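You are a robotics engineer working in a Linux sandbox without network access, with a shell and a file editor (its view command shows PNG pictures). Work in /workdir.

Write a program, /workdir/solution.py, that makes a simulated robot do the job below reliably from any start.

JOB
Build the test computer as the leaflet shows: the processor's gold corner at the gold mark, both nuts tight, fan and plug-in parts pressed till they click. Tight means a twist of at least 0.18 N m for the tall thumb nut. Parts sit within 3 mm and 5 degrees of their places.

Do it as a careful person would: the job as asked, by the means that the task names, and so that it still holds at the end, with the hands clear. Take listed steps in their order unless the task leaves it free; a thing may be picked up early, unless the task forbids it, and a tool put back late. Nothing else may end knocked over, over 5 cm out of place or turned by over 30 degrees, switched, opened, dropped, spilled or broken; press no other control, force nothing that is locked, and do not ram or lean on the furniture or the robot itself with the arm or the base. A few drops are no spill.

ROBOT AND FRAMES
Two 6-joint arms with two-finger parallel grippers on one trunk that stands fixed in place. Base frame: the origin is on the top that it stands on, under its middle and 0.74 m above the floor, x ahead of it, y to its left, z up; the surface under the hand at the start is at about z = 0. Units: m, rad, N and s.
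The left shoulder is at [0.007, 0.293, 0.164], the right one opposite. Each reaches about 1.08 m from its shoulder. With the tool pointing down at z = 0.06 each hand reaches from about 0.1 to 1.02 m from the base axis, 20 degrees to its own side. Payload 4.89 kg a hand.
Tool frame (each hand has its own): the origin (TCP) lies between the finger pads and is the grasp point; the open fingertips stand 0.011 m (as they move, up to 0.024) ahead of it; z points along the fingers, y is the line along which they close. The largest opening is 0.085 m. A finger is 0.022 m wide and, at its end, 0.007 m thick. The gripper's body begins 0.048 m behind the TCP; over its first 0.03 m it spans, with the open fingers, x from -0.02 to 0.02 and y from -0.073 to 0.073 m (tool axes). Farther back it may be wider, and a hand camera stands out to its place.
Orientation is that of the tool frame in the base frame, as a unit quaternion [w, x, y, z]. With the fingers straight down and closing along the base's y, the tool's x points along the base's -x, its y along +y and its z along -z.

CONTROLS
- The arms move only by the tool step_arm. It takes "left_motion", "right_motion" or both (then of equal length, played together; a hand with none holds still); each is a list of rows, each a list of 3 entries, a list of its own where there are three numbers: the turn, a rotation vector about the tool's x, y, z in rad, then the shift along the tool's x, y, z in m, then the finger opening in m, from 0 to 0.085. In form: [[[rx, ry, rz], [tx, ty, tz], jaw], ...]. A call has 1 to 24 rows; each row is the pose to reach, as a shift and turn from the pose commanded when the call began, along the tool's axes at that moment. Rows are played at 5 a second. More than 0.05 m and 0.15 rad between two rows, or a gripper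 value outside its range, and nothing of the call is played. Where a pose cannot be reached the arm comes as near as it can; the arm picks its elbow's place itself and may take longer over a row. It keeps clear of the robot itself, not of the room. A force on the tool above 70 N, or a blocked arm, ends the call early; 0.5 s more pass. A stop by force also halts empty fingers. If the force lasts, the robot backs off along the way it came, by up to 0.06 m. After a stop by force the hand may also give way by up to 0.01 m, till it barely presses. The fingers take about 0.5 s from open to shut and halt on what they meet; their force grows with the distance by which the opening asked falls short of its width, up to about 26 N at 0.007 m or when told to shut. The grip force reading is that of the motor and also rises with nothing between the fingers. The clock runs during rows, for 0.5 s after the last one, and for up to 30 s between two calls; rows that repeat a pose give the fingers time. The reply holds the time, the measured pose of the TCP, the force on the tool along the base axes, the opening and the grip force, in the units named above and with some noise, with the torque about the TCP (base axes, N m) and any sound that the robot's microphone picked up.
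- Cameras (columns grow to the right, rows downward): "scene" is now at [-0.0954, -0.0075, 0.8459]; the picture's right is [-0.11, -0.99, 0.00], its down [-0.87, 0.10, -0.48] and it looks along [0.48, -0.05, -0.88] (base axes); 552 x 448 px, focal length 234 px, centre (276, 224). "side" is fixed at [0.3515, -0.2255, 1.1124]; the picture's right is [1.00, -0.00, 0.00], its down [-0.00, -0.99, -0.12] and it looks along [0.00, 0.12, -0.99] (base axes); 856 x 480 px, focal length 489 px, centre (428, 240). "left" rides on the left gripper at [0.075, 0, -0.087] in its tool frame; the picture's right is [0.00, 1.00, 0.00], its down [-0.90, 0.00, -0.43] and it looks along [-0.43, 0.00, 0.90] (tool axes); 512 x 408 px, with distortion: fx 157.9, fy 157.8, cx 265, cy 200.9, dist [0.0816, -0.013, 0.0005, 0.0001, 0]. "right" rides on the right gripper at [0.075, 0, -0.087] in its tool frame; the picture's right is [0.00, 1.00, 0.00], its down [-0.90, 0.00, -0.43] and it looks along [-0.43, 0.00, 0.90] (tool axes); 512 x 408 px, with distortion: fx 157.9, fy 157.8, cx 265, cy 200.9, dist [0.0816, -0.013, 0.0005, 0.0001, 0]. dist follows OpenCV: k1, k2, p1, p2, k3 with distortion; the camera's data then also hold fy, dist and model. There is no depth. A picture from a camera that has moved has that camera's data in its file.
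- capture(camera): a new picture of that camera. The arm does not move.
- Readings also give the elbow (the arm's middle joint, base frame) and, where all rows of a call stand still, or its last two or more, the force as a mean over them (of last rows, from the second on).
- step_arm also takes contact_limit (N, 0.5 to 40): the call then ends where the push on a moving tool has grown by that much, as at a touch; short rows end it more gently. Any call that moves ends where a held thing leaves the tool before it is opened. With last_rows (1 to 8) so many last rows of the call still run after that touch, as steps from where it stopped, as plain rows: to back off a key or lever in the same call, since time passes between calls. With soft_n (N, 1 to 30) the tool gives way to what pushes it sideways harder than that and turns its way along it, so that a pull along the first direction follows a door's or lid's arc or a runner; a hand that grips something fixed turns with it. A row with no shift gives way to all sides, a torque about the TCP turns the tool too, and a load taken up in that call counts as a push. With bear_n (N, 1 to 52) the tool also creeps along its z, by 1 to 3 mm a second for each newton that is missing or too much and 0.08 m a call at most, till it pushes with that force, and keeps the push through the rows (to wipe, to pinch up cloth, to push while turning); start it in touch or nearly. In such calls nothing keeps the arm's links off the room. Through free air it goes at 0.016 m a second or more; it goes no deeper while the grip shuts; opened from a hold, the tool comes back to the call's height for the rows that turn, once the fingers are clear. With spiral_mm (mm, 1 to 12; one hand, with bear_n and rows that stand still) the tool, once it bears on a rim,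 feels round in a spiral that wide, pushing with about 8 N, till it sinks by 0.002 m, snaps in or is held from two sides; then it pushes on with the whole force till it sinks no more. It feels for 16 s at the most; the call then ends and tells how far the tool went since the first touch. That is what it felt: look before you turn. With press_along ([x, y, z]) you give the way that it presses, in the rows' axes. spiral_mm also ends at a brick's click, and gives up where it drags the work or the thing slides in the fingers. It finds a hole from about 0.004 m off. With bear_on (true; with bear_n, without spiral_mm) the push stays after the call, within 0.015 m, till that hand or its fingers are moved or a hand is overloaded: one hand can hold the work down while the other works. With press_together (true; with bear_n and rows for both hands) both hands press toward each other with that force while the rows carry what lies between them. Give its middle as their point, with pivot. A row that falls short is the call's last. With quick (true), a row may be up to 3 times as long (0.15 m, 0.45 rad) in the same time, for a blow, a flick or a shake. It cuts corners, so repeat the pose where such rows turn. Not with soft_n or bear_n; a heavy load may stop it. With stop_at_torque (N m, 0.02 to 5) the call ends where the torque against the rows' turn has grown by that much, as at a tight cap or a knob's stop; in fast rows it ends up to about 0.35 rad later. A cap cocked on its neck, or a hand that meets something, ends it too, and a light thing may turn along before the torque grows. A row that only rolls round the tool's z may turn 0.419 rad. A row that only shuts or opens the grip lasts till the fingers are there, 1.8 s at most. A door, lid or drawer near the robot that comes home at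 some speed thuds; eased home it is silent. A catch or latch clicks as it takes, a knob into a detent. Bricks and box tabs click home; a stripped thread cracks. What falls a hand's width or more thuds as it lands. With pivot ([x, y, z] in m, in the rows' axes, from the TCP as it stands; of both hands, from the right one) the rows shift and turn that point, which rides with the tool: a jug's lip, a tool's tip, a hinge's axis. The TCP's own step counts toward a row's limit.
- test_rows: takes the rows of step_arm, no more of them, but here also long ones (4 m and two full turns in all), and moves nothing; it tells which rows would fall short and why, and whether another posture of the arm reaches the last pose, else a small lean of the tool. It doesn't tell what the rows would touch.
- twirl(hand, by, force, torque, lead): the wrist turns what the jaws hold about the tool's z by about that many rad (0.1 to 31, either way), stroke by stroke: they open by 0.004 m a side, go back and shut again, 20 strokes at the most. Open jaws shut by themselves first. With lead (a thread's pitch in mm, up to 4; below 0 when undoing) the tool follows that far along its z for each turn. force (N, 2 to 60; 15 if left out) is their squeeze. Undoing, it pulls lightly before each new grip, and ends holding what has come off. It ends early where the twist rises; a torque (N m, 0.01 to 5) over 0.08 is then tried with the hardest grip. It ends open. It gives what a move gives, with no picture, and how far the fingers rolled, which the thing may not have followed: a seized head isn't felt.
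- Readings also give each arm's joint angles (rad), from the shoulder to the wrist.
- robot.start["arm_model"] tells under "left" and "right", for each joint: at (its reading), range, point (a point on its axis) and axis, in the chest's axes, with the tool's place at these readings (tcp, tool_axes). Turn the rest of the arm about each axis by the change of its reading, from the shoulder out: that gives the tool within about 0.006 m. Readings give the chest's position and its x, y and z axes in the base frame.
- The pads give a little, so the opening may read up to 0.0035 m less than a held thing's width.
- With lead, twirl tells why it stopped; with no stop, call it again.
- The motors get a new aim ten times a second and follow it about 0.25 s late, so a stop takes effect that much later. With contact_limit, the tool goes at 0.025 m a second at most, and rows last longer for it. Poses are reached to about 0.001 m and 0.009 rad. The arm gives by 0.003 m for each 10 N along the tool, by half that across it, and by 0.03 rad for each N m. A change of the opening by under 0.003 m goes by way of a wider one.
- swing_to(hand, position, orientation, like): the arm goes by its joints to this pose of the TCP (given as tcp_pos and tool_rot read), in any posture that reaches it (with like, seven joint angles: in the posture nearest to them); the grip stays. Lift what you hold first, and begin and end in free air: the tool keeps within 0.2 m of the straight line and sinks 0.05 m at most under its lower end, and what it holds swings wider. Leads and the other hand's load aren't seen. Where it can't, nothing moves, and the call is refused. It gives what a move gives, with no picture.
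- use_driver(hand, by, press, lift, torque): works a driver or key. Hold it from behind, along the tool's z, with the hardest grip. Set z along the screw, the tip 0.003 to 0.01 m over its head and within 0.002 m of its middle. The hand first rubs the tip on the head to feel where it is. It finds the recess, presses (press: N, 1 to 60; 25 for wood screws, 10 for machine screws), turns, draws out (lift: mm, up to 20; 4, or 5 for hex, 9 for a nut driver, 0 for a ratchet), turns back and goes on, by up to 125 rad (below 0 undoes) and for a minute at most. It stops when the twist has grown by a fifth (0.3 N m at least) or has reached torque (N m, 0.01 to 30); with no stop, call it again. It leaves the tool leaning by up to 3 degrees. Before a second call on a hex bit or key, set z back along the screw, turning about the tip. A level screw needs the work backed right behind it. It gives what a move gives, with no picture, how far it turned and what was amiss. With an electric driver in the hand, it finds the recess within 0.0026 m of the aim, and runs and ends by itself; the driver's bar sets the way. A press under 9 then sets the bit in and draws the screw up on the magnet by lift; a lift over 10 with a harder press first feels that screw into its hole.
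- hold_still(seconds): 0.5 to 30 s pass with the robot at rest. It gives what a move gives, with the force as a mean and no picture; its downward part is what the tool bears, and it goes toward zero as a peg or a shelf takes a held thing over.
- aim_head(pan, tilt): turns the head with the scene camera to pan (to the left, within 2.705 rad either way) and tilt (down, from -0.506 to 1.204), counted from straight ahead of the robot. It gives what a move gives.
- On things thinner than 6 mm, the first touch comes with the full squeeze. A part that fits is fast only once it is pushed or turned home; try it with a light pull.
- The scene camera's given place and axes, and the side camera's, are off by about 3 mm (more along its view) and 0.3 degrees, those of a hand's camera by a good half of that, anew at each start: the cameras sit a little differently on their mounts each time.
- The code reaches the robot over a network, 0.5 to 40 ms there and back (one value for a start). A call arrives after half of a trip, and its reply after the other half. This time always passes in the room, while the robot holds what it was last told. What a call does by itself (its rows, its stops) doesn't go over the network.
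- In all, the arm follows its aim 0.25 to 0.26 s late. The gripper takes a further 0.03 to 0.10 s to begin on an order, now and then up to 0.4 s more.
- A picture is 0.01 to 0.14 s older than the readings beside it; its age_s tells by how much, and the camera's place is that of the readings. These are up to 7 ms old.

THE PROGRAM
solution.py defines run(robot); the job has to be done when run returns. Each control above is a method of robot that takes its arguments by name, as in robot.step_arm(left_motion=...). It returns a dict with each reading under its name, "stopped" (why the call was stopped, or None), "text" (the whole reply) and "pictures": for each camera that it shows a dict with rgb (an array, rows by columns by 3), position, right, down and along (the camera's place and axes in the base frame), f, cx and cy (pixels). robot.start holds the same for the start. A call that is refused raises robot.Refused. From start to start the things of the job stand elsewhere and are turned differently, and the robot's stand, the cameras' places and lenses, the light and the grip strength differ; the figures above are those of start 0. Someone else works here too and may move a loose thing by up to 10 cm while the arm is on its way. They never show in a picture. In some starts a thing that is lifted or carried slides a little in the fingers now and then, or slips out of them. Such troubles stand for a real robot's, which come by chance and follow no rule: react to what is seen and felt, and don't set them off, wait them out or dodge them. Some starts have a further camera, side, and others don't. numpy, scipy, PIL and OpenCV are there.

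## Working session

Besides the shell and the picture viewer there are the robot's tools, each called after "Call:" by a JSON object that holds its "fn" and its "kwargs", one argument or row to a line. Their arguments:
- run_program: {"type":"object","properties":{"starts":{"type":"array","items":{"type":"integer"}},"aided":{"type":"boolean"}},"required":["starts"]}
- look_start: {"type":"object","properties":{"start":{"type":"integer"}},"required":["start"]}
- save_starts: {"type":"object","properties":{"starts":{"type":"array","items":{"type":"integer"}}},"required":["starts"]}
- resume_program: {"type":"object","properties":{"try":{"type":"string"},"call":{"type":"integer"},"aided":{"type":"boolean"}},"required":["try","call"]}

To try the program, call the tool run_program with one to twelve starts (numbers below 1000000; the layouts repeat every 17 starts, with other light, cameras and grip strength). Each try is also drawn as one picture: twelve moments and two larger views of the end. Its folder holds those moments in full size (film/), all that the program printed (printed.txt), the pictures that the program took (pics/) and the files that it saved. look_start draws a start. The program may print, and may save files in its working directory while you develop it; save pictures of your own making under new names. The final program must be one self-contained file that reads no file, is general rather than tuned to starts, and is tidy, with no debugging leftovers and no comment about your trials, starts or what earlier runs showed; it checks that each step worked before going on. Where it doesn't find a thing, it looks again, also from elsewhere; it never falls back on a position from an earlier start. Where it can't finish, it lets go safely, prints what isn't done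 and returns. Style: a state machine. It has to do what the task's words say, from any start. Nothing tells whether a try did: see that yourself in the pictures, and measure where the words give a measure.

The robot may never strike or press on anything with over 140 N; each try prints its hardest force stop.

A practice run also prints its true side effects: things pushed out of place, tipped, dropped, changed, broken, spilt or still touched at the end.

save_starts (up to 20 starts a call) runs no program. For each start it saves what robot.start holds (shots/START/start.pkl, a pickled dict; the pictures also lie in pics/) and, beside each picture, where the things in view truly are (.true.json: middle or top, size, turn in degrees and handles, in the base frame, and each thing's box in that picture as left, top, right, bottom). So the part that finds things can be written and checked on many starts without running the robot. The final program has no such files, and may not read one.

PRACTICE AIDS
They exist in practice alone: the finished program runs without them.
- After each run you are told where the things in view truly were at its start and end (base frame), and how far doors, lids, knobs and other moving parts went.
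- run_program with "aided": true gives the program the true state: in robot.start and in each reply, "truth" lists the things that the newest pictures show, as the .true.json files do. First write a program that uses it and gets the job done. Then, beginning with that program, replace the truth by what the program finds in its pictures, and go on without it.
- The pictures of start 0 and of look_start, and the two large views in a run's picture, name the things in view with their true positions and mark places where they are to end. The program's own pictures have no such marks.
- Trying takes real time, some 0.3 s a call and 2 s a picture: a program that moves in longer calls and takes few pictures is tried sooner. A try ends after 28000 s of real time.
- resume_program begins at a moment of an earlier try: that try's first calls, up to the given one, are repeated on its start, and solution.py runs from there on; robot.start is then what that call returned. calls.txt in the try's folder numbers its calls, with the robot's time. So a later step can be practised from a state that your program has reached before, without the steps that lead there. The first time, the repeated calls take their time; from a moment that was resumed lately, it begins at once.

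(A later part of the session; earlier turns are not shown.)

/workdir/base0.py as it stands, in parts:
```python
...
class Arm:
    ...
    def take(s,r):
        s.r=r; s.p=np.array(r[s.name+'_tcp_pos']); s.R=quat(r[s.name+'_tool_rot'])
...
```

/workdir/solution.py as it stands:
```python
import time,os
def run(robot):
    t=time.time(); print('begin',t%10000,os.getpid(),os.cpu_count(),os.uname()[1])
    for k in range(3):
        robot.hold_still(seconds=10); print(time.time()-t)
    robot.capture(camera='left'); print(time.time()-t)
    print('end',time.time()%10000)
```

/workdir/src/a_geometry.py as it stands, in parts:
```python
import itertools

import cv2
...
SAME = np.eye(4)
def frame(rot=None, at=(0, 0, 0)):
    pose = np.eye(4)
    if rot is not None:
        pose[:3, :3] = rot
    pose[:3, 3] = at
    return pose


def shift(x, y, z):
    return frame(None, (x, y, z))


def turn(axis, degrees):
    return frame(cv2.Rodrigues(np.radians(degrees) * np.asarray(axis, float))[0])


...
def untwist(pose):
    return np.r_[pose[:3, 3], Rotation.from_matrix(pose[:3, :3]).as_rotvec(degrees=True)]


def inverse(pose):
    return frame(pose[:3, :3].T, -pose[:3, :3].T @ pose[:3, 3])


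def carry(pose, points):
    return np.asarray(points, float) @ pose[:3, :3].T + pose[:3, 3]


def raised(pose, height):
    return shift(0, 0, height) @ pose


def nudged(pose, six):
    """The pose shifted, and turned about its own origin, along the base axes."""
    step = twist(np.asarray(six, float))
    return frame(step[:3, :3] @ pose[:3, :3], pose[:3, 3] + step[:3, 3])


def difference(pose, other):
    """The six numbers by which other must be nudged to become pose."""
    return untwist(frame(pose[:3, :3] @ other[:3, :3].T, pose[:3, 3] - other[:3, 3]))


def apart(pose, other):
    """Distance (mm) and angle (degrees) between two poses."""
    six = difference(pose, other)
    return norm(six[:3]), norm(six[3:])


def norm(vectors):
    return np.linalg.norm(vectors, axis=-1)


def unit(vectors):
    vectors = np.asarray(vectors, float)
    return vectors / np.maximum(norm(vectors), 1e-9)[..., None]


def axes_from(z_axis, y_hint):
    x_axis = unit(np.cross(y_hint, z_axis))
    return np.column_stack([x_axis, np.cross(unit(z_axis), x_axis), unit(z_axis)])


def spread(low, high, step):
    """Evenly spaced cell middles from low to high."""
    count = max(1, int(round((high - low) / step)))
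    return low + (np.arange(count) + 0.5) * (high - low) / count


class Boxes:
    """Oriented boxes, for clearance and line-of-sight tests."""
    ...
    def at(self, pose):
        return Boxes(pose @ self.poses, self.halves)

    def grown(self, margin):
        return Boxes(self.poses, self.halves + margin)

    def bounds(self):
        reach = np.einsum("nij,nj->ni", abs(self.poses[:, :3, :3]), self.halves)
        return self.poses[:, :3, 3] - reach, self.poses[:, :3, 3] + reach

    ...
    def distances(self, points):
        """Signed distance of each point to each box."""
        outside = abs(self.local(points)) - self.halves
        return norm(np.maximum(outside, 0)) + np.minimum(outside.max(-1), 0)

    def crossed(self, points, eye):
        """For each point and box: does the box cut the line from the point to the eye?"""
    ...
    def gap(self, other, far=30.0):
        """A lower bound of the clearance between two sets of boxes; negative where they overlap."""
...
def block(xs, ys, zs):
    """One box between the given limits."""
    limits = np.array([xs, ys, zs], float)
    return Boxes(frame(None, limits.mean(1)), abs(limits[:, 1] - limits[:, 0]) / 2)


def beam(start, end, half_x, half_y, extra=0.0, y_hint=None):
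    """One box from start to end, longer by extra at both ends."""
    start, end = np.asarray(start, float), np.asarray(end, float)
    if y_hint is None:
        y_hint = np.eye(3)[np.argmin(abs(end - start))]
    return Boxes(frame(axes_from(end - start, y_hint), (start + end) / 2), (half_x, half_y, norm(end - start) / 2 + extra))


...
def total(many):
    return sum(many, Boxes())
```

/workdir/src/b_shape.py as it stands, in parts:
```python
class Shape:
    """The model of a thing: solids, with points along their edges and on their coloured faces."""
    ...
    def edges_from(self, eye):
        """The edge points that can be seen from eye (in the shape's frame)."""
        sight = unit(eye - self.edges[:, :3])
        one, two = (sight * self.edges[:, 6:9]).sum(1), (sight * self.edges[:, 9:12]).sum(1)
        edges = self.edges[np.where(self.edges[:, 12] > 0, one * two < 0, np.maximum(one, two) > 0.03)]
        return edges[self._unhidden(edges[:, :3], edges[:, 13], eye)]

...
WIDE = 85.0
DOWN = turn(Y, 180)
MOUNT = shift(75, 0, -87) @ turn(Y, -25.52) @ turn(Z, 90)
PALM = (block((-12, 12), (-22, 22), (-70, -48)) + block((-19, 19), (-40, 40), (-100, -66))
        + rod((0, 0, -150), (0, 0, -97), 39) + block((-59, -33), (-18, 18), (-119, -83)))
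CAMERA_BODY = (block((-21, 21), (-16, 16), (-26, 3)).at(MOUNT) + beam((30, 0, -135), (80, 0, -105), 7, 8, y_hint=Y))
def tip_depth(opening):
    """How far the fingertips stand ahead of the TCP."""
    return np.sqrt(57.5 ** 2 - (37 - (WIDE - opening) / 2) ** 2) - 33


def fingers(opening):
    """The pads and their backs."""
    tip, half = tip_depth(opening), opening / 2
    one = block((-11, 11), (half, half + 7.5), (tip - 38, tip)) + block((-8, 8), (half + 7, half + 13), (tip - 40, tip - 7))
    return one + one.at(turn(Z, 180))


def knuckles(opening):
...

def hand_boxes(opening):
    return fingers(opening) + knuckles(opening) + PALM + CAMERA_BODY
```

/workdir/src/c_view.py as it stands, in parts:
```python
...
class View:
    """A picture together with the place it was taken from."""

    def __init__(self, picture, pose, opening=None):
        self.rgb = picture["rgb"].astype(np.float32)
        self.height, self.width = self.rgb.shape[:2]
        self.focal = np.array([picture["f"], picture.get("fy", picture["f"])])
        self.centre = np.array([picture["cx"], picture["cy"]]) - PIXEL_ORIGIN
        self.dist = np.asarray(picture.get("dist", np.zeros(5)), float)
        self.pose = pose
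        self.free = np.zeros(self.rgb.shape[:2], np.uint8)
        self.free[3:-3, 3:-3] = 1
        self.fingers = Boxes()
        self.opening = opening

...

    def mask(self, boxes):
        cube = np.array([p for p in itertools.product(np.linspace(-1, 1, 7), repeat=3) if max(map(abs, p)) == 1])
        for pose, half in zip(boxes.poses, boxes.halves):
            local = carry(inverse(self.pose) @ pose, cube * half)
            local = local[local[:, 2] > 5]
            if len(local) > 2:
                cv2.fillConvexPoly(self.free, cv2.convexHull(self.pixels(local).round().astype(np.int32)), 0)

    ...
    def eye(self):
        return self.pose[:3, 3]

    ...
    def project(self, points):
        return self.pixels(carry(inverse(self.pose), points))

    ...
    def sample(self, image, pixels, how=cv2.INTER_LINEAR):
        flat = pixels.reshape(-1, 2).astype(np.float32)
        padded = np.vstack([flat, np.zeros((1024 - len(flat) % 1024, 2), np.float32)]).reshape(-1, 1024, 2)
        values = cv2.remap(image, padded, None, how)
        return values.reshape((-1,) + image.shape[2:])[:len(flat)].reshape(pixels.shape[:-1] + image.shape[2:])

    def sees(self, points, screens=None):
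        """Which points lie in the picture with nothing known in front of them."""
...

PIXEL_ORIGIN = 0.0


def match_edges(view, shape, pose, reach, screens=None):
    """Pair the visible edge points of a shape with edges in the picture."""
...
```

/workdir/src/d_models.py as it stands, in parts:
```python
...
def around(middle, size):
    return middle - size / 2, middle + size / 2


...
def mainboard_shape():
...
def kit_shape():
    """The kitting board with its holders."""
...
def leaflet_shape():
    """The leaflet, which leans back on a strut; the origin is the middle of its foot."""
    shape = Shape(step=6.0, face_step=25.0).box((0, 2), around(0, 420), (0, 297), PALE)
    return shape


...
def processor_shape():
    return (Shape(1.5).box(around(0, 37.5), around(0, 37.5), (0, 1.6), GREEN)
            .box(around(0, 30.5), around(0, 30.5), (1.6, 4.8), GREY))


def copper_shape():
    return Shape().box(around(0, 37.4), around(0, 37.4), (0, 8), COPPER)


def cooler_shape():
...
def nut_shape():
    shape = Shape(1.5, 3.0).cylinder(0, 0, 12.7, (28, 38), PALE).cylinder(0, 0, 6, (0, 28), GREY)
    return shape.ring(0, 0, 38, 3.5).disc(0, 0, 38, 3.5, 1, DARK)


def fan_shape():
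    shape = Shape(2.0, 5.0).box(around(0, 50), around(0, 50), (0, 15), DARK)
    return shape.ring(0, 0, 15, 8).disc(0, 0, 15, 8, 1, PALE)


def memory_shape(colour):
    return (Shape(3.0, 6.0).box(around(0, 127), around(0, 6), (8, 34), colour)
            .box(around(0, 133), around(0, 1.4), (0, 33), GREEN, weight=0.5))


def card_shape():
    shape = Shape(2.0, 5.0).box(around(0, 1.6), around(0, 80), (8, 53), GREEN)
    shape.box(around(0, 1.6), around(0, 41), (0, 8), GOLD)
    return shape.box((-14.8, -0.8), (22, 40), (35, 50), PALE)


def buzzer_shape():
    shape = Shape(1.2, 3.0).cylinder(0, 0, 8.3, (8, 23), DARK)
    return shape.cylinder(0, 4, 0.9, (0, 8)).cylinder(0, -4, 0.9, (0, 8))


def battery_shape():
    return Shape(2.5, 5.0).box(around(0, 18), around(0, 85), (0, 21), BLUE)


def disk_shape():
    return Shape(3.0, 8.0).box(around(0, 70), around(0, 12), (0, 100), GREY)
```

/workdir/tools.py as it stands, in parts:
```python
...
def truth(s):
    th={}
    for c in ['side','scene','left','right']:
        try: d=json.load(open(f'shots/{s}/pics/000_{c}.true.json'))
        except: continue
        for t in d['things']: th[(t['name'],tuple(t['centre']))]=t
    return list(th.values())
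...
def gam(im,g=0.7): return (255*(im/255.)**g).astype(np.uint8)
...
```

View /workdir/v/a.png

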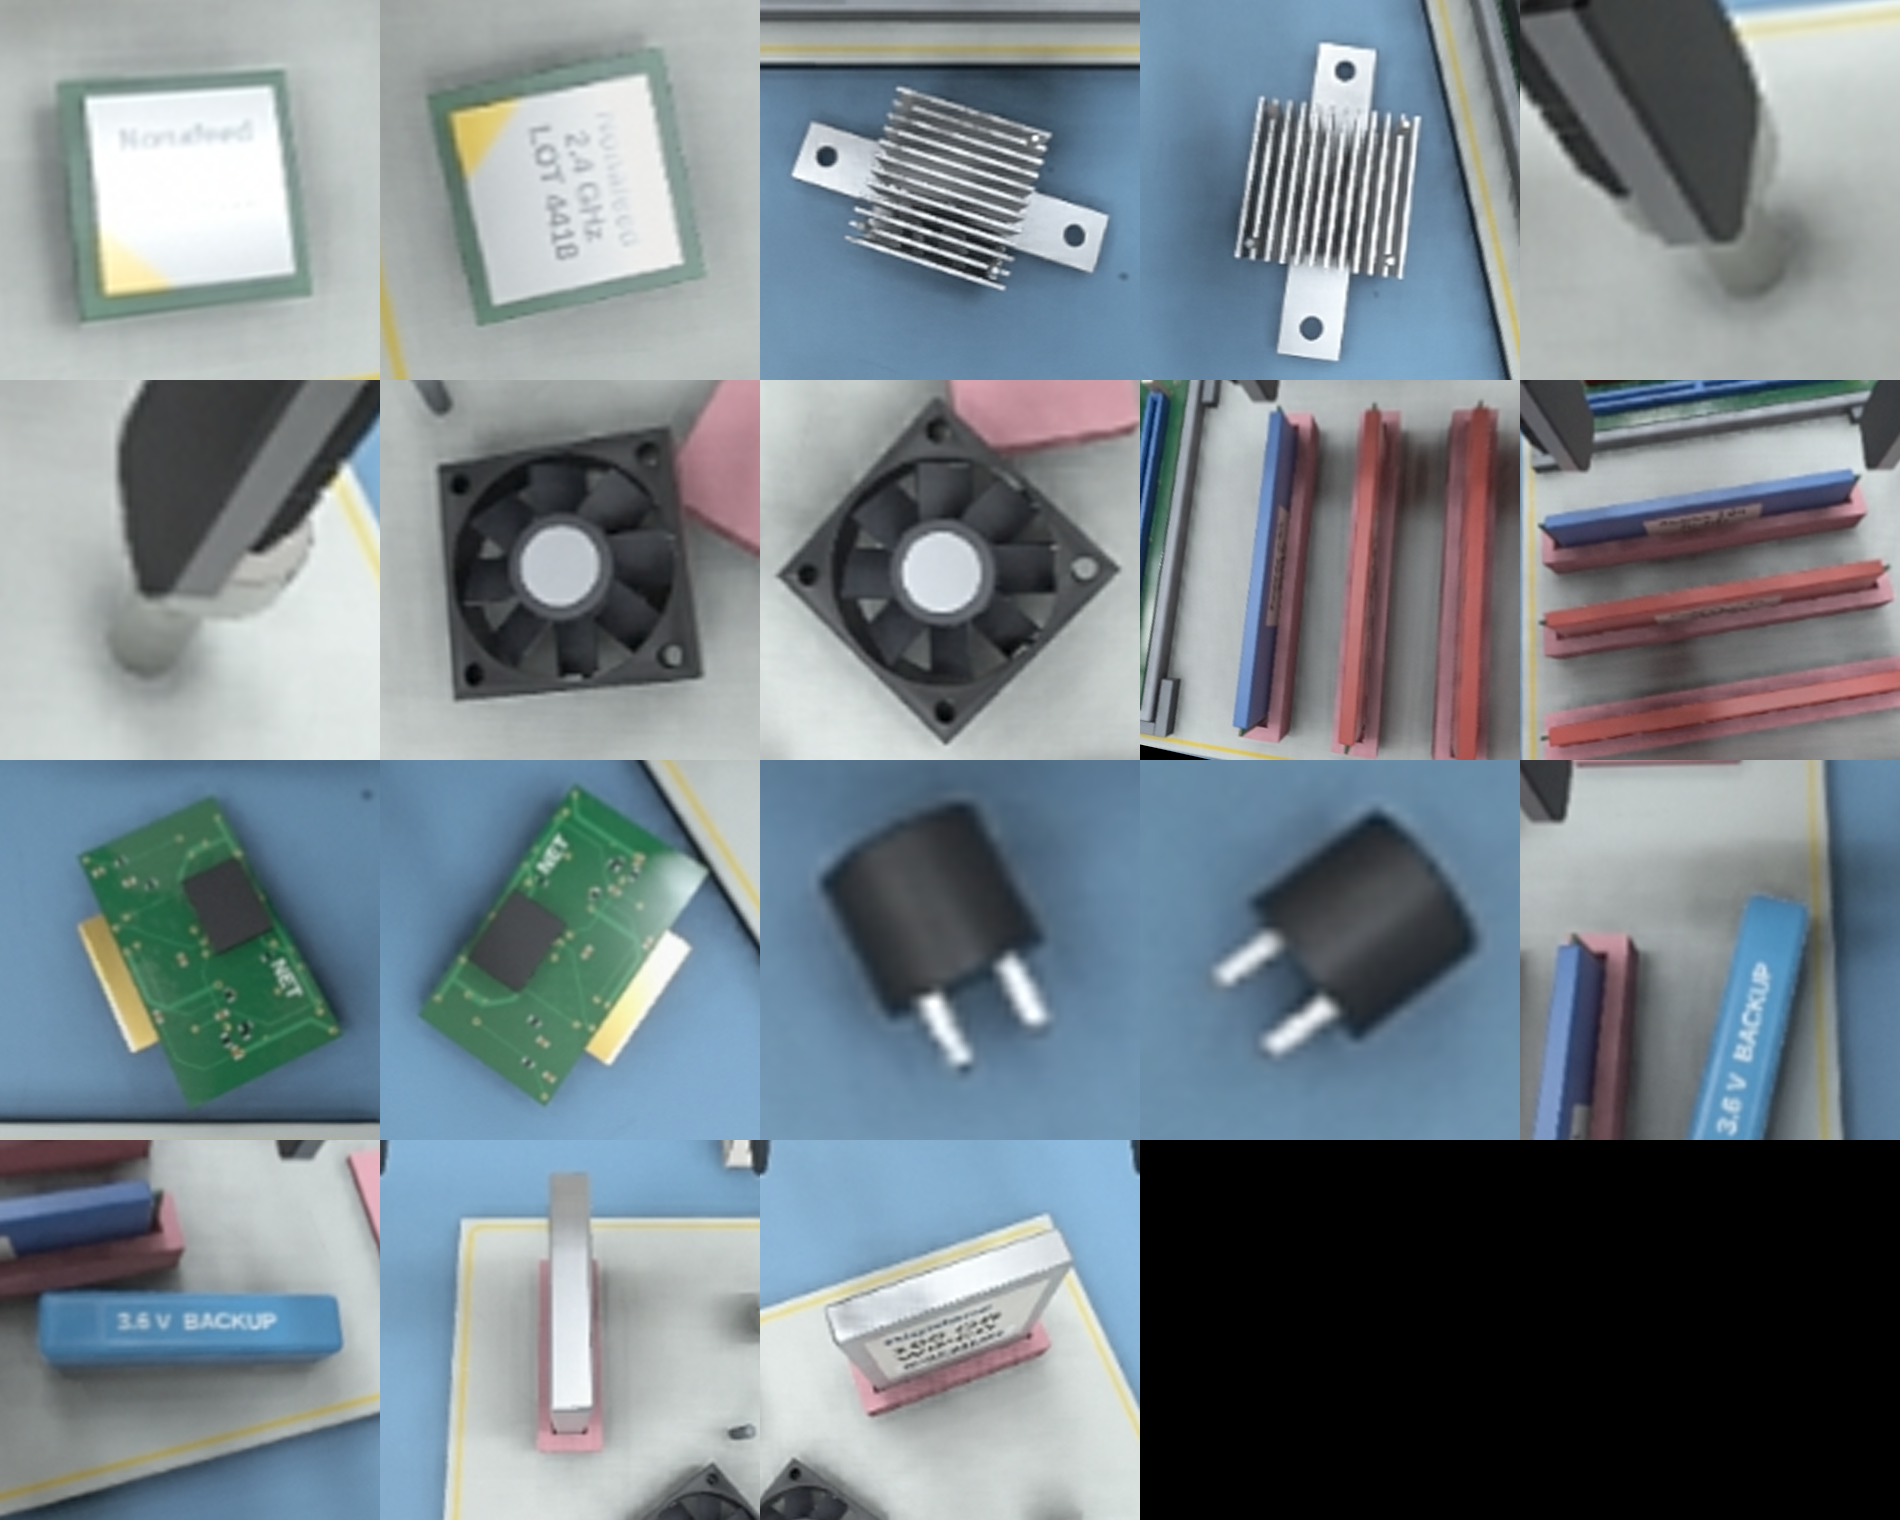

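```bash
cd /workdir; python - <<'EOF'
s=open('src/a_geometry.py').read()
s=s.replace("import itertools\n","import functools\nimport itertools\n")
open('src/a_geometry.py','w').write(s)
s=open('src/b_shape.py').read()
s=s.replace('''def hand_boxes(opening):
    return fingers(opening) + knuckles(opening) + PALM + CAMERA_BODY''','''@functools.lru_cache(maxsize=200)
def hand_boxes(opening):
    return fingers(opening) + knuckles(opening) + PALM + CAMERA_BODY''')
open('src/b_shape.py','w').write(s)
EOF
cat > src/e_parts.py <<'EOF'


# ----------------------------------------------------------------------------
# The parts, and the ways to hold them
# ----------------------------------------------------------------------------

def flat_holds(xs, ys, zs, across="xy"):
    """Places to pinch a box; the jaws close along each hold's y."""
    whole = block(xs, ys, zs)
    ways = {"x": turn(Z, 90), "y": SAME, "z": turn(X, 90)}
    return total(Boxes(whole.poses @ ways[axis], abs(whole.halves @ ways[axis][:3, :3])) for axis in across)


def round_holds(radius, zs):
    return total(block((-1, 1), (-radius, radius), zs).at(turn(Z, angle)) for angle in range(0, 180, 15))


class Grip:
    """The tool's pose in the frame of the part, the part's width there, and a cost for weak or lopsided holds."""

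    def __init__(self, pose, width, cost):
        self.pose, self.width, self.cost = pose, width, cost


def grips_on(pose, half, middle):
    section = np.array([(x, 0, z) for x in spread(-half[0], half[0], 1) for z in spread(-half[2], half[2], 1)])
    width = round(2 * half[1], 1)
    for square, slant in itertools.product((0, 90, 180, 270), (0, -20, 20, 45)):
        facing = pose @ turn(Y, square + slant)
        points = carry(turn(Y, -square - slant), section)
        room = max(0, points[:, 0].max() - 10)
        for offset in np.linspace(-room, room, 1 + 2 * min(3, int(room / 5))) if room > 5 else [0]:
            strip = points[abs(points[:, 0] - offset) < 11]
            entry = strip[:, 2].min() - 0.5
            for depth in (2.5, 4, 6, 8.5, 12, 17, 24):
                touched = strip[strip[:, 2] < entry + depth]
                bite = np.ptp(touched[:, 2]) + 1
                if depth < bite + 4.5:
                    lever = carry(inverse(facing), middle) - touched.mean(0)
                    cost = (0.12 * abs(slant) + 0.12 * abs(lever[0]) + 0.04 * abs(lever[2]) + 20 / depth + 8 / bite
                            + 0.15 * (depth - bite))
                    tool = facing @ shift(offset, 0, entry + depth - tip_depth(width))
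                    yield from (Grip(tool @ turn(Z, flip), width, cost) for flip in (0, 180))


class Design:
    """A kind of part.

    holds: where it may be pinched; turns: under how many turns about its upright it is the same;
    rests: how it may lie, the likeliest first; lead: how far above its seat it begins to fit in.
    """

    def __init__(self, shape, holds, turns, rests, lead):
        self.shape, self.holds, self.rests, self.lead = shape, holds, rests, lead
        self.turns = [turn(Z, 360 * k / turns) for k in range(turns)]
        low, high = shape.boxes.bounds()
        self.middle = (low.min(0) + high.max(0)) / 2
        self.size = high.max(0) - low.min(0)

    @functools.cached_property
    def grips(self):
        every = [grip for pose, half in zip(self.holds.poses, self.holds.halves) for grip in grips_on(pose, half, self.middle)]
        return sorted(every, key=lambda grip: grip.cost)


UPRIGHT, UPTURNED = SAME, turn(Y, 180)
PROCESSOR = Design(processor_shape(), flat_holds(around(0, 37.5), around(0, 37.5), (0, 1.6)), 1, [UPRIGHT, UPTURNED], 8)
COPPER_BLOCK = Design(copper_shape(), flat_holds(around(0, 37.4), around(0, 37.4), (0, 8)), 4, [UPRIGHT], 4)
COOLER = Design(cooler_shape(), flat_holds(around(0, 50), around(0, 50), (0, 30), "x"), 2, [UPRIGHT], 17)
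NUT = Design(nut_shape(), round_holds(12.7, (28, 38)), 12, [UPRIGHT, turn(X, 77), UPTURNED], 12)
FAN = Design(fan_shape(), flat_holds(around(0, 50), around(0, 50), (0, 15)), 4, [UPRIGHT, UPTURNED], 7)
RED_MEMORY, BLUE_MEMORY = (Design(memory_shape(colour), flat_holds(around(0, 127), around(0, 6), (8, 34), "yz"), 1,
                                  [UPRIGHT, turn(X, 90), turn(X, -90)], 13) for colour in (RED, BLUE))
CARD = Design(card_shape(), flat_holds(around(0, 1.6), around(0, 80), (8, 53), "x")
              + flat_holds(around(0, 1.6), (21, 40), (8, 53), "z") + flat_holds(around(0, 1.6), (-40, -21), (8, 53), "z"),
              1, [turn(X, 9) @ turn(Y, -90), turn(Y, 90)], 9)
BUZZER = Design(buzzer_shape(), round_holds(8.3, (8, 23)), 2, [turn(Y, 90), UPTURNED], 8)
BATTERY = Design(battery_shape(), flat_holds(around(0, 18), around(0, 85), (0, 21), "xz"), 2, [UPRIGHT, turn(Y, 90)], 9)
DISK = Design(disk_shape(), flat_holds(around(0, 70), around(0, 12), (0, 100), "yx"), 1, [UPRIGHT, turn(X, 90), turn(X, -90)], 26)


class Part:
    """One part: its seat on the mainboard, its holder if it comes in one, and where it is now (None: not known)."""

    def __init__(self, name, design, seat, holder=None):
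        self.name, self.design, self.seat = name, design, shift(*seat)
        self.holder = holder and shift(*holder)
        self.pose = None
        self.fitted = False

    @property
    def boxes(self):
        return self.design.shape.boxes.at(self.pose)

    @property
    def middle(self):
        return carry(self.pose, self.design.middle)


def parts_list():
    """The parts in the leaflet's order."""
    memory = zip((RED_MEMORY, BLUE_MEMORY) * 2, MEMORY_ROWS, (-230, -190, -270, -310))
    return [Part("processor", PROCESSOR, (35, 28, 26), (-65, 190, 18)),
            Part("copper block", COPPER_BLOCK, (35, 28, 31), (-65, 260, 18)),
            Part("cooler", COOLER, (35, 28, 39)),
            *(Part(f"nut {k + 1}", NUT, (x, y, 44)) for k, (x, y) in enumerate(STUDS)),
            Part("fan", FAN, (35, 28, 69)),
            *(Part(f"memory module {k + 1}", design, (2, row, 21), (-15, y, 8)) for k, (design, row, y) in enumerate(memory)),
            Part("network card", CARD, (-30, 45, 22)),
            Part("buzzer", BUZZER, (-61, -33, 21)),
            Part("battery", BATTERY, (-71, 35, 20)),
            Part("disk drive", DISK, (26.7, 115.8, 20), (120, 325, 8))]
EOF
cat > src/g_hand.py <<'EOF'


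# ----------------------------------------------------------------------------
# The robot
# ----------------------------------------------------------------------------

class Arm:
    """The kinematics of one arm."""

    def __init__(self, model, chest):
        self.moving = [k for k, axis in enumerate(model["axis"]) if any(axis)]
        self.rest = np.array(model["at"])[self.moving]
        self.limits = np.array(model["range"])[self.moving]
        self.points = carry(chest, 1000 * np.array(model["point"])[self.moving])
        self.axes = unit(np.array(model["axis"])[self.moving] @ chest[:3, :3].T)
        tool_axes = Rotation.from_matrix(np.array(model["tool_axes"]).T).as_matrix()
        self.tool = chest @ frame(tool_axes, 1000 * np.array(model["tcp"]))

        foot, shoulder, elbow, wrist, middle, flange = self.points
        across, along = unit(shoulder - foot), self.tool[:3, 2]
        hinge = flange - 100 * along
        # Foot, shoulder, upper arm, elbow, forearm and three wrist housings, each with the last joint that moves it.
        links = [(0, foot - 164 * Z, foot + 70 * Z, 62, across), (0, foot, shoulder + 65 * across, 58, Z),
                 (1, shoulder, elbow + 131 * across, 48, across), (2, elbow - 35 * across, elbow + 195 * across, 55, elbow - wrist),
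                 (2, elbow, wrist, 40, across), (3, wrist - 55 * across, middle, 40, self.axes[4]),
                 (3, middle + 0.55 * (middle - hinge), hinge, 40, across), (4, hinge - 55 * along, flange, 40, self.axes[4])]
        self.link_joints = [link[0] for link in links]
        self.link_boxes = total(beam(start, end, half, half, y_hint=hint) for _, start, end, half, hint in links)

    def motions(self, joints):
        """How the part of the arm beyond each joint has moved from the rest pose."""
        poses = [SAME]
        for angle, point, axis in zip(joints - self.rest, self.points, self.axes):
            rot = cv2.Rodrigues(angle * axis)[0]
            poses.append(poses[-1] @ frame(rot, point - rot @ point))
        return np.array(poses[1:])

    def forward(self, joints):
        return self.motions(joints)[-1] @ self.tool

    def links(self, joints):
        return self.link_boxes.at(self.motions(joints)[self.link_joints])

    def solve(self, goal, joints=None):
        """The joints for a pose, near the given ones or in the elbow-up posture; None if it is out of easy reach."""
        afresh = joints is None
        if afresh:
            x, y, _ = goal[:3, 3] - 240 * goal[:3, 2] - self.points[0]
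            if np.hypot(x, y) < 150:
                return None
            joints = np.array([self.axes[0, 2] * np.arctan2(y, x) - np.arcsin(134 / np.hypot(x, y)), 0.2, 1.9, 2.1, 1.57, 0])
            joints[5] = (self.axes[5] @ self.tool[:3, 2]) * np.radians(untwist(inverse(self.forward(joints)) @ goal)[5])
        for _ in range(30):
            motions = self.motions(joints)
            tool = motions[-1] @ self.tool
            error = np.r_[(goal[:3, 3] - tool[:3, 3]) / 300, cv2.Rodrigues(goal[:3, :3] @ tool[:3, :3].T)[0].ravel()]
            if norm(error) < 1e-3:
                if afresh:
                    joints[5] = (joints[5] + np.pi) % (2 * np.pi) - np.pi
                inside = (joints > self.limits[:, 0] + 0.08).all() and (joints < self.limits[:, 1] - 0.08).all()
                return joints if inside and joints[2] > 0.4 and 0.4 < joints[4] < np.pi - 0.4 else None
            axes = np.einsum("nij,nj->ni", motions[:, :3, :3], self.axes)
            points = np.einsum("nij,nj->ni", motions[:, :3, :3], self.points) + motions[:, :3, 3]
            slopes = np.c_[np.cross(axes, tool[:3, 3] - points) / 300, axes].T
            step = np.linalg.solve(slopes.T @ slopes + 1e-4 * np.eye(len(joints)), slopes.T @ error)
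            joints = joints + step * min(1, 0.5 / abs(step).max())
        return None

    def swing(self, start, end):
        """Rows, as joints, that turn all joints evenly from start to end."""
        probes = [self.forward(start + (end - start) * share) for share in np.linspace(0, 1, 7)]
        distance, angle = np.max([apart(one, two) for one, two in zip(probes, probes[1:])], 0)
        count = int(np.ceil(6 * max(distance / 46, angle / 8.2, 0.1)))
        return [start + (end - start) * k / count for k in range(1, count + 1)]


class Hand:
    """One arm with its gripper and camera."""

    def __init__(self, rig, side, start):
        self.rig, self.side = rig, side
        self.sign = 1 if side == "left" else -1
        chest = frame(np.array(start["chest axes"]).T, 1000 * np.array(start["chest position"]))
        self.arm = Arm(start["arm_model"][side], chest)
        self.read(start)
        self.aim, self.jaw = self.tool, min(self.opening, WIDE)
        self.mount = MOUNT
        self.camera_biases = []
        self.part = None      # what it holds,
        self.carried = None   # and that part's pose in the tool's frame

    def read(self, reply):
        w, x, y, z = reply[self.side + "_tool_rot"]
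        self.tool = frame(Rotation.from_quat([x, y, z, w]).as_matrix(), 1000 * np.array(reply[self.side + "_tcp_pos"]))
        self.opening = 1000 * reply[self.side + "_opening"]
        self.force = np.array(reply.get(self.side + "_mean force", reply[self.side + "_force"]))
        self.torque = np.array(reply[self.side + "_torque"])
        self.joints = np.array(reply[self.side + "_joint angles"])[self.arm.moving]

    @property
    def other(self):
        return self.rig.right if self is self.rig.left else self.rig.left

    def gripper(self, opening=None):
        """The gripper and its load, in the tool's frame."""
        boxes = hand_boxes(round(min(WIDE, self.opening if opening is None else opening), 1))
        return boxes + self.part.design.shape.boxes.at(self.carried) if self.part else boxes

    def body(self):
        return self.arm.links(self.joints) + self.gripper().at(self.tool)

    def rows(self, poses):
        steps = [untwist(inverse(self.aim) @ pose) for pose in poses]
        return [[np.radians(step[3:]).tolist(), (step[:3] / 1000).tolist(), self.jaw / 1000] for step in steps]

    def play(self, poses, **options):
        """Pass through the poses, one a row. Returns why the arm stopped, or None."""
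        for first in range(0, len(poses), 24):
            some = poses[first:first + 24]
            reply = self.rig.call("step_arm", **{self.side + "_motion": self.rows(some)}, **options)
            self.aim = some[-1]
            if reply["stopped"]:
                self.aim = self.tool
                return reply["stopped"]
        return None

    def move(self, goal, step=45.0, wait=0, **options):
        """Go straight to a pose."""
        return self.play(straight(self.aim, goal, step) + [goal] * wait, **options)

    def settle(self, goal):
        """Go to a nearby pose exactly: the joints stick a little, so creep up and make good what is missing."""
        self.move(goal, step=2.0, wait=1)
        for _ in range(3):
            error = difference(goal, self.tool)
            if norm(error[:3]) < 0.3 and norm(error[3:]) < 0.3:
                break
            self.move(nudged(self.aim, 0.7 * error), wait=1)

    def set_jaw(self, opening):
        self.jaw = float(np.clip(opening, 0, WIDE))
        self.play([self.aim] * 2)

    def look(self):
        picture = self.rig.robot.capture(camera=self.side)["pictures"][self.side]
        # The picture's own pose is the steadier reading, but has a constant offset from the tool's.
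        stated = picture_pose(picture) @ inverse(MOUNT)
        self.camera_biases.append(difference(self.tool, stated))
        tool = nudged(stated, np.median(self.camera_biases, 0))
        return View(picture, self, tool, self.other.arm.links(self.other.joints) + self.arm.links(self.joints)[:4])


def picture_pose(picture):
    axes = np.column_stack([picture["right"], picture["down"], picture["along"]])
    return frame(Rotation.from_matrix(axes).as_matrix(), 1000 * np.asarray(picture["position"]))


def straight(start, goal, step=45.0):
    """Rows along the straight line from start to goal."""
    six = difference(goal, start)
    count = int(max(1, np.ceil(norm(six[:3]) / step - 1e-6), np.ceil(norm(six[3:]) / 8.2)))
    return [nudged(start, six * k / count) for k in range(1, count + 1)]


class Rig:
    """The robot with its two hands."""

    def __init__(self, robot):
        self.robot = robot
        self.left, self.right = self.hands = [Hand(self, side, robot.start) for side in ("left", "right")]
        self.heard = []

    def call(self, control, **arguments):
        reply = getattr(self.robot, control)(**arguments)
        for hand in self.hands:
            hand.read(reply)
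        return reply
EOF
python - <<'EOF'
s=open('/workdir/src/c_view.py').read()
a=s.index('    def __init__(self, picture, pose, opening=None):'); b=s.index('    def mask(self, boxes):')
s=s[:a]+'''    def __init__(self, picture, hand, tool, arms):
        self.rgb = picture["rgb"].astype(np.float32)
        self.focal = np.array([picture["f"], picture["fy"]])
        self.centre = np.array([picture["cx"], picture["cy"]])
        self.dist = np.asarray(picture["dist"], float)
        self.hand, self.tool = hand, tool
        # The fingers may stand behind a thing as well as before it; the rest of the robot just hides what it covers.
        self.fingers = fingers(hand.opening).grown(1.0).at(tool) + hand_boxes(round(hand.other.opening)).at(hand.other.tool)
        self.free = np.zeros(self.rgb.shape[:2], np.uint8)
        self.free[3:-3, 3:-3] = 1
        self.mask((knuckles(hand.opening) + PALM[:6]).grown(1.0).at(tool) + arms)

    @property
    def pose(self):
        return self.tool @ self.hand.mount

'''+s[b:]
s=s.replace("PIXEL_ORIGIN = 0.0\n\n\n","")
s=s.replace('''            local = local[local[:, 2] > 5]
''','''            local = local[norm(local[:, :2]) < 2.3 * local[:, 2]]
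''')
open('/workdir/src/c_view.py','w').write(s)
EOF
cat > src/h_plan.py <<'EOF'


# ----------------------------------------------------------------------------
# What stands where, and the ways round it
# ----------------------------------------------------------------------------

MAINBOARD, KIT, LEAFLET = mainboard_shape(), kit_shape(), leaflet_shape()
LOOSE_LAYER = block((-200, 900), (-900, 900), (0, 50))


class Trouble(Exception):
    """A step has not worked."""


class Bench:
    """What is known about the things on the bench."""

    def __init__(self):
        self.kit = self.board = self.leaflet = None
        self.parts = parts_list()

    def fixed(self):
        boxes = MAST
        if self.kit is not None:
            boxes += (BENCH + KIT.boxes).at(self.kit) + MAINBOARD.boxes.at(self.board)
        if self.leaflet is not None:
            boxes += (LEAFLET.boxes.at(LEAN) + block((70, 195), around(0, 420), (0, 120))).at(self.leaflet)
        return boxes

    def things(self, *without):
        """All that is known to stand about."""
        return self.fixed() + total(part.boxes for part in self.parts if part.pose is not None and part not in without)

    def seats(self, part):
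        return [self.board @ part.seat @ spin for spin in part.design.turns]


def clearance(hand, joints, gripper, obstacles):
    """How near the arm, with the gripper's boxes, comes to the obstacles or to its own foot."""
    links = hand.arm.links(joints)
    gripper = gripper.at(hand.arm.forward(joints))
    return min((links[2:] + gripper).gap(obstacles), (links[6:] + gripper).gap(links[:3]) - 10)


def route(hand, goal, things, opening=None):
    """Rows that take the hand up, across and down to a pose without touching anything, or None."""
    arm = hand.arm
    first, last = arm.solve(hand.aim, hand.joints), arm.solve(goal)
    if last is None:
        return None
    first = hand.joints if first is None else first
    gripper = hand.gripper() + (Boxes() if opening is None else hand.gripper(opening))
    near = things + hand.other.body()
    least = min(8.0, clearance(hand, first, gripper, near) - 1, clearance(hand, last, gripper, near) - 1)
    short = norm(goal[:3, 3] - hand.aim[:3, 3]) < 160
    for height in (0, 110, 150, 200, 260, 330):
        top, over = (raised(pose, max(0, height - pose[2, 3])) for pose in (hand.aim, goal))
        up, down = arm.solve(top, first), arm.solve(over, last)
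        if up is None or down is None:
            continue
        across = arm.swing(up, down)
        far, margin = (near, least) if short and height == 0 else (near + LOOSE_LAYER, 14.0)
        if (all(clearance(hand, joints, gripper, far) > margin for joints in across[::-1])
                and all(clearance(hand, joints, gripper, near) > least for joints in arm.swing(first, up) + arm.swing(down, last))):
            rise = straight(hand.aim, top, 35) + [top] if top[2, 3] > hand.aim[2, 3] + 1 else []
            sink = [over] + straight(over, goal, 35) if over[2, 3] > goal[2, 3] + 1 else []
            return rise + [arm.forward(joints) for joints in across[:-1]] + [over] + sink
    return None


def overhead(point, yaw, forward=0.0, sideways=0.0):
    """The tool pointing down, with its camera above the given point, or that far behind or beside it."""
    return shift(*point) @ turn(Z, yaw) @ shift(75 - forward, sideways, 0) @ DOWN


def viewpoints(hand, bench, point, top):
    """Two nearby poses from which the hand's camera sees a point well, from left and right."""
    things, gripper = bench.things(), hand.gripper(WIDE)
    screens = things[things.distances(np.array([point]))[0] > 12]
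    best, best_cost = None, np.inf
    for yaw, lift, forward, offset in itertools.product(range(0, 360, 30), (45, 70, 100), (25, -15), (0, -45, 45)):
        cost = 0.5 * lift + 0.3 * abs(offset) + 0.15 * abs(forward - 25)
        poses = [overhead((*point[:2], top + lift), yaw, forward, offset + side) for side in (-60, 60)]
        cost += 0.06 * apart(poses[0], hand.aim)[1]
        if cost > best_cost or any(screens.crossed(np.array([point]), (pose @ hand.mount)[:3, 3]).any() for pose in poses):
            continue
        if all(gripper.at(pose).gap(things) > 14 for pose in poses):
            joints = [hand.arm.solve(pose) for pose in poses]
            if all(one is not None and clearance(hand, one, gripper, things) > 14 for one in joints):
                if abs(joints[0][5] - joints[1][5]) < 1.5:
                    best, best_cost = poses, cost
    return best and sorted(best, key=lambda pose: apart(pose, hand.aim)[0])


class Reach:
    """A grip that a hand can take, or leave, on a part at a pose."""

    def __init__(self, hand, grip, pose, opening, cost):
        self.hand, self.grip, self.opening, self.cost = hand, grip, opening, cost
        self.pose, self.tool = pose, pose @ grip.pose


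def swept(opening, width):
    """The room that the gripper needs to come in, shut and go."""
    return hand_boxes(opening) + hand_boxes(opening).at(shift(0, 0, -22)) + hand_boxes(width)[:4]


def fits_part(design, grip, opening):
    body = design.shape.boxes.at(inverse(grip.pose))
    return min(swept(opening, round(grip.width + 1.5, 1)).gap(body), hand_boxes(grip.width)[4:].gap(body) - 1.5) > 0.2


def reach_for(hand, design, grip, pose, things, known):
    """The Reach for a grip, with the widest opening that there is room for; None if it can't be had."""
    tool = pose @ grip.pose
    slant = np.degrees(np.arccos(np.clip(-tool[2, 2], -1, 1)))
    if slant > 56:
        return None
    key = (id(grip), id(pose))
    if key not in known:
        near = things.near(tool[:3, 3], 220)
        options = []
        for spare in (16, 10, 6):
            opening = min(WIDE, grip.width + spare)
            room = swept(opening, grip.width).at(tool).gap(near, far=5.0)
            if room > 0.3 and fits_part(design, grip, opening):
                options.append((4 / (room + 0.7) + 12 / (opening - grip.width), opening))
        known[key] = min(options, default=None)
    if known[key] is None:
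        return None
    cost, opening = known[key]
    joints = hand.arm.solve(tool)
    if joints is None or hand.arm.solve(raised(tool @ shift(0, 0, -30), 50), joints) is None:
        return None
    links = hand.arm.links(joints)
    if min(links[2:].gap(things), (links[6:] + hand_boxes(opening).at(tool)).gap(links[:3]) - 10) < 10:
        return None
    cost += 0.05 * slant + 0.004 * abs(tool[1, 3] - 250 * hand.sign) + 0.1 * abs(joints[5])
    return Reach(hand, grip, pose, opening, cost)


def reaches(hands, design, grips, poses, things, wanted):
    """The cheapest ways to hold a part at one of the poses."""
    found, known = [], {}
    for grip in grips:
        if len(found) >= wanted and grip.cost > sorted(way.grip.cost + way.cost for way in found)[wanted - 1] - 1.5:
            break
        ways = (reach_for(hand, design, grip, pose, things, known) for hand in hands for pose in poses)
        found += [way for way in ways if way]
    return sorted(found, key=lambda way: way.grip.cost + way.cost)


def plan_direct(hands, bench, part):
    """The best pair of a Reach at the part and a Reach at its seat with one and the same grip, or None."""
    things, seats, known = bench.things(part), bench.seats(part), {}
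    best, best_cost = None, np.inf
    for grip in part.design.grips:
        if grip.cost + 3 > best_cost:
            break
        if (seats[0] @ grip.pose)[2, 2] > -0.55:
            continue
        for hand in hands:
            pick = reach_for(hand, part.design, grip, part.pose, things, known)
            for seat in seats if pick and grip.cost + pick.cost + 1.5 < best_cost else []:
                put = reach_for(hand, part.design, grip, seat, things, known)
                if put and grip.cost + pick.cost + put.cost < best_cost:
                    best, best_cost = (pick, put), grip.cost + pick.cost + put.cost
    return best, best_cost


def hands_clear(design, giver, taker, opening):
    """How much room the two grippers leave each other when both are on a part."""
    held = swept(min(WIDE, giver.width + 8), giver.width).at(giver.pose)
    return held.gap(swept(opening, taker.width).at(taker.pose), far=6.0)


def meeting(bench, giver, give, taker, take):
    """A pose in free air at which both hands can hold the part."""
    things = bench.things() + LOOSE_LAYER
    one, two = give.pose[:3, 2], take.pose[:3, 2]
    across = unit(one - two)
    down = unit(one + two) if norm(one + two) > 0.3 else give.pose[:3, 0]
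    local = axes_from(-down, -giver.sign * across)
    centre = (give.pose[:3, 3] + take.pose[:3, 3]) / 2
    best, best_cost = None, np.inf
    for x, z, pitch, yaw in itertools.product((330, 400), (200, 260), (0, -25, 25, 180), (0, -25, 25)):
        pose = shift(x, 0, z) @ turn(Z, yaw) @ turn(Y, pitch) @ inverse(frame(local, centre))
        joints = [hand.arm.solve(pose @ grip.pose) for hand, grip in ((giver, give), (taker, take))]
        if joints[0] is None or joints[1] is None:
            continue
        if any(hand.arm.solve(pose @ grip.pose @ shift(0, 0, -70), one) is None
               for hand, grip, one in zip((giver, taker), (give, take), joints)):
            continue
        cost = sum(abs(one[4] - np.pi / 2) + 0.3 * abs(one[3] - 2.1) for one in joints) + 0.002 * z
        if cost < best_cost and min(clearance(giver, joints[0], hand_boxes(WIDE), things + taker.arm.links(joints[1])),
                                    clearance(taker, joints[1], hand_boxes(WIDE), things + giver.arm.links(joints[0]))) > 20:
            best, best_cost = pose, cost
    return best


def plan_handover(picks, bench, part):
    """A Reach at the part, a Reach at its seat for the other hand, and a pose to pass it on; or None."""
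    design, things = part.design, bench.things(part)
    upright = [grip for grip in design.grips if grip.pose[2, 2] < -0.99]
    hands = {pick.hand.other for pick in picks}
    puts = reaches(hands, design, upright, bench.seats(part), things, 150)
    pairs = sorted(((pick.grip.cost + pick.cost + put.grip.cost + put.cost, pick, put) for pick in picks for put in puts
                    if put.hand is not pick.hand and pick.grip.pose[:3, 2] @ put.grip.pose[:3, 2] < 0.4), key=lambda pair: pair[0])
    usable, rooms = [], {}
    for cost, pick, put in pairs:
        if usable and cost > min(usable, key=lambda pair: pair[0])[0] + 1:
            break
        key = (id(pick.grip), id(put.grip))
        if key not in rooms:
            rooms[key] = hands_clear(design, pick.grip, put.grip, min(WIDE, put.grip.width + 10))
        if rooms[key] > 1.5:
            usable.append((cost + 8 / rooms[key], pick, put))
    for cost, pick, put in sorted(usable, key=lambda pair: pair[0])[:12]:
        pose = meeting(bench, pick.hand, pick.grip, put.hand, put.grip)
        if pose is not None:
            return (pick, put, pose), cost
    return None, np.inf
EOF
cat > dev.py <<'EOF'
import glob,pickle,json,time,sys
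exec(''.join(open(f).read() for f in sorted(glob.glob('/workdir/src/[a-z]_*.py'))))
from tools import grid,gam,save,truth
np.set_printoptions(precision=2,suppress=True,linewidth=170)
class Fake: pass
def rig_of(s):
    r=Fake(); r.start=pickle.load(open(f'/workdir/shots/{s%17}/start.pkl','rb')); return Rig(r)
exec(open('/workdir/devfn.py').read())
exec(open('/workdir/xp_truth.py').read())
EOF
python - <<'EOF'
import subprocess
old=open('/workdir/runs/004_start0/solution.py').read()
open('/workdir/devfn.py','w').write('''
def zoom(v,P,half,size,things=(),g=.7,screens=None,boxes=None):
    P=np.array(P,float); d=unit(P-v.eye); dist=norm(P-v.eye); up=v.pose[:3,1]
    r=unit(np.cross(up,d)); dn=np.cross(d,r)
    t=(np.arange(size)+.5)/size*2*half-half; U,V=np.meshgrid(t,t)
    im=gam(np.clip(v.sample(v.rgb,v.project(P+U[...,None]*r+V[...,None]*dn),cv2.INTER_CUBIC),0,255),g).copy()
    def put(Q,col):
        Q=Q-v.eye; s=dist/np.maximum(Q@d,1e-3)
        for a,b in zip((Q@r*s+half)/(2*half)*size,(Q@dn*s+half)/(2*half)*size):
            if 0<=a<size and 0<=b<size: im[int(b),int(a)]=col
    for sh,T in things:
        e=sh.edges_from(carry(inverse(T),v.eye)); e=e[v.sees(carry(T,e[:,:3]),screens)]
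        for k in (-.3,-.15,0,.15,.3): put(carry(T,e[:,:3]+k*e[:,3:6]),(255,0,255))
    if boxes is not None: put(wire(boxes),(255,255,0))
    return im
def label(im,t):
    cv2.putText(im,t,(3,14),0,.45,(0,0,0),3); cv2.putText(im,t,(3,14),0,.45,(255,255,0),1); return im
def wire(B,n=40):
    out=[]
    for T,h in zip(B.poses,B.halves):
        for k in range(3):
            for a,b in itertools.product((-1,1),repeat=2):
                p=np.zeros((n,3)); p[:,k]=np.linspace(-1,1,n); p[:,k-1]=a; p[:,k-2]=b; out.append(carry(T,p*h))
    return np.vstack(out)
def fitdims(views,make,x0,T,slack=2.,reaches=(2,1.5,1.2,1.2),screens=None):
    x=np.array(x0,float); slack=np.broadcast_to(slack,x.shape)
    for reach in reaches:
        sh=make(*x); D=[]
        for k in range(len(x)):
            for h in (1e-3,-1e-3):
                s2=make(*(x+h*np.eye(len(x))[k]))
                if s2.edges.shape==sh.edges.shape: break
            D.append((s2.edges[:,:3]-sh.edges[:,:3])/h)
        D=np.array(D); idx={tuple(p):i for i,p in enumerate(sh.edges[:,:3])}
        J=[];E=[];W=[]
        for n_,v in enumerate(views):
            Tv=T[n_] if isinstance(T,list) else T
            pts,found,nrm,ln,cl,off=match_edges(v,sh,Tv,reach,screens)
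            if not len(pts): continue
            ii=[idx[tuple(p)] for p in pts]; p0=v.project(carry(Tv,pts))
            J.append(np.array([((v.project(carry(Tv,pts+.01*d[ii]))-p0)*nrm).sum(1)/.01 for d in D]).T); E.append(-off); W.append(ln*cl)
        J,E,W=np.vstack(J),np.concatenate(E),np.concatenate(W); dx=0*x
        for wd in (reach,.5*reach,.35*reach,.3*reach):
            w=W/(1+((E+J@dx)/wd)**2)**2; N=J.T@(J*w[:,None])+np.diag(1/slack**2); dx=-np.linalg.solve(N,J.T@(E*w)+(x-x0)/slack**2)
        x=x+dx
    return x,float(np.round(np.median(abs(E+J@dx)),2))
def posed(sh,T):
    s=Shape(); s.boxes=sh.boxes.at(T); e=sh.edges.copy(); e[:,:3]=carry(T,e[:,:3])
    for k in (3,6,9): e[:,k:k+3]=e[:,k:k+3]@T[:3,:3].T
    s.edges=e; return s
def fitboth(views,make,x0,T0,slack=1.5,reaches=(3,2.5,2,1.5,1.2,1.2),ps=(3,3,3,5,5,5),screens=None):
    n=len(x0); x,e=fitdims(views,lambda *x: posed(make(*x[:n]),nudged(T0,x[n:])),list(x0)+[0]*6,SAME,np.r_[np.broadcast_to(slack,n),ps],reaches,screens)
    return x[:n],nudged(T0,x[n:]),e
''')
open('/workdir/xp_truth.py','w').write('''

def truth_pose(part,t):
    """rough pose from a truth entry (tilt direction unknown)"""
    D=part.design; c=np.array(t['centre'])*1e3; R=turn(Z,t['yaw']+90)
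    if t['tilt']>40:
        if D is CARD: R=turn(Z,t['yaw']+90)@D.rests[0]
        elif t['tilt']>150: R=R@UPTURNED
        else: R=R@turn(Y,90)
    return shift(*c)@R@shift(*-D.middle)
def from_truth(bench,T,only=None):
    keys={'processor':'processor','copper':'copper','cooler':'cooler','nut':'nut','fan':'fan','network':'card','buzzer':'buzzer','battery':'battery','disk':'disk'}
    if only is None:
        cu=[t for t in T if 'copper' in t['name']][0]['centre']; bench.kit=bench.board=shift(cu[0]*1e3+65,cu[1]*1e3-260,0)
        lf=[t for t in T if 'leaf' in t['name']][0]; bench.leaflet=shift(lf['centre'][0]*1e3,lf['centre'][1]*1e3,0)@turn(Z,lf['yaw']+90)@shift(-96.5,0,0)
    nuts=[t for t in T if 'nut' in t['name']]
    for p in bench.parts if only is None else [only]:
        if p.holder is not None: p.pose=bench.kit@p.holder; continue
        c=[t for t in T if keys[p.name.split()[0]] in t['name']]
        if p.design is NUT and only is None: c=[nuts.pop(0)]
        if c: p.pose=truth_pose(p,min(c,key=lambda t:0 if p.pose is None else norm(np.array(t['centre'])*1e3-p.middle)))
''')
EOF
cat > t_plan.py <<'EOF'
from dev import *
def desc(w): 
    g=w.grip; return '%s w%.0f o%.0f c%.1f+%.1f tip%s z%s y%s'%(w.hand.side[0],g.width,w.opening,g.cost,w.cost,carry(g.pose,[0,0,tip_depth(g.width)]).round(0),g.pose[:3,2].round(1),g.pose[:3,1].round(1))
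for s in map(int,sys.argv[1:]):
    rig=rig_of(s); b=Bench(); from_truth(b,truth(s))
    for p in b.parts:
        t=time.time(); r,c=plan_direct(rig.hands,b,p); out='%d %s n%d: '%(s,p.name,len(p.design.grips))
        if r: out+='direct %.1f %s | put o%.0f'%(c,desc(r[0]),r[1].opening)
        if not r or c>14:
            picks=reaches(rig.hands,p.design,p.design.grips,[p.pose],b.things(p),150); r,c=plan_handover(picks,b,p)
            out+='\n     hand %d picks %.1f '%(len(picks),c)+(desc(r[0])+' -> '+desc(r[1])+str(untwist(r[2]).round()) if r else '')
        v=[viewpoints(h,b,p.middle,p.middle[2]+p.design.size[2]/2) is not None for h in rig.hands]
        print(out,v,'%.1fs'%(time.time()-t)); p.pose=b.board@p.seat
EOF
python t_plan.py 0
```

```text
0 processor n592: 
     hand 226 picks inf  [True, True] 2.9s
0 copper block n912: direct 10.0 l w37 o53 c3.4+1.8 tip[ 0.  0. -0.] z[ 0.  0. -1.] y[0. 1. 0.] | put o53 [True, True] 1.4s
0 cooler n1232: direct 5.7 r w50 o66 c1.2+2.2 tip[0. 0. 6.] z[ 0.  0. -1.] y[-1.  0.  0.] | put o66 [True, True] 0.3s
0 nut 1 n1728: direct 8.1 l w25 o41 c3.3+2.2 tip[ 0.  0. 26.] z[ 0.  0. -1.] y[1. 0. 0.] | put o41 [True, True] 0.8s
0 nut 2 n1728: direct 8.2 l w25 o41 c3.3+1.9 tip[ 0.  0. 26.] z[ 0.  0. -1.] y[-1.  0.  0.] | put o41 [True, True] 0.7s
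0 fan n1752: direct 7.3 l w50 o66 c2.4+1.8 tip[0. 0. 3.] z[ 0.  0. -1.] y[0. 1. 0.] | put o66 [True, True] 0.7s
0 memory module 1 n2548: direct 6.1 r w6 o22 c2.0+2.1 tip[ 0.  0. 17.] z[ 0.  0. -1.] y[0. 1. 0.] | put o22 [True, True] 0.3s
0 memory module 2 n2548: direct 10.8 r w6 o22 c5.3+1.6 tip[-0.  0. 28.] z[ 0.  0. -1.] y[0. 1. 0.] | put o16 [True, True] 0.8s
0 memory module 3 n2548: direct 11.0 r w6 o22 c5.3+1.9 tip[-0.  0. 28.] z[ 0.  0. -1.] y[0. 1. 0.] | put o16 [True, True] 0.8s
0 memory module 4 n2548: direct 11.1 r w6 o22 c5.3+2.1 tip[-0.  0. 28.] z[ 0.  0. -1.] y[0. 1. 0.] | put o16 [True, True] 0.9s
0 network card n1856: 
     hand 22 picks inf  [False, True] 7.3s
0 buzzer n1872: 
     hand 38 picks inf  [True, True] 1.5s
0 battery n2548: direct 9.9 r w18 o34 c5.0+2.2 tip[-0. -0. 15.] z[ 0.  0. -1.] y[1. 0. 0.] | put o34 [True, True] 1.6s
0 disk drive n2784: direct 6.6 l w12 o28 c2.7+1.5 tip[-0.  0. 76.] z[ 0.  0. -1.] y[0. 1. 0.] | put o28 [True, True] 0.3s
```

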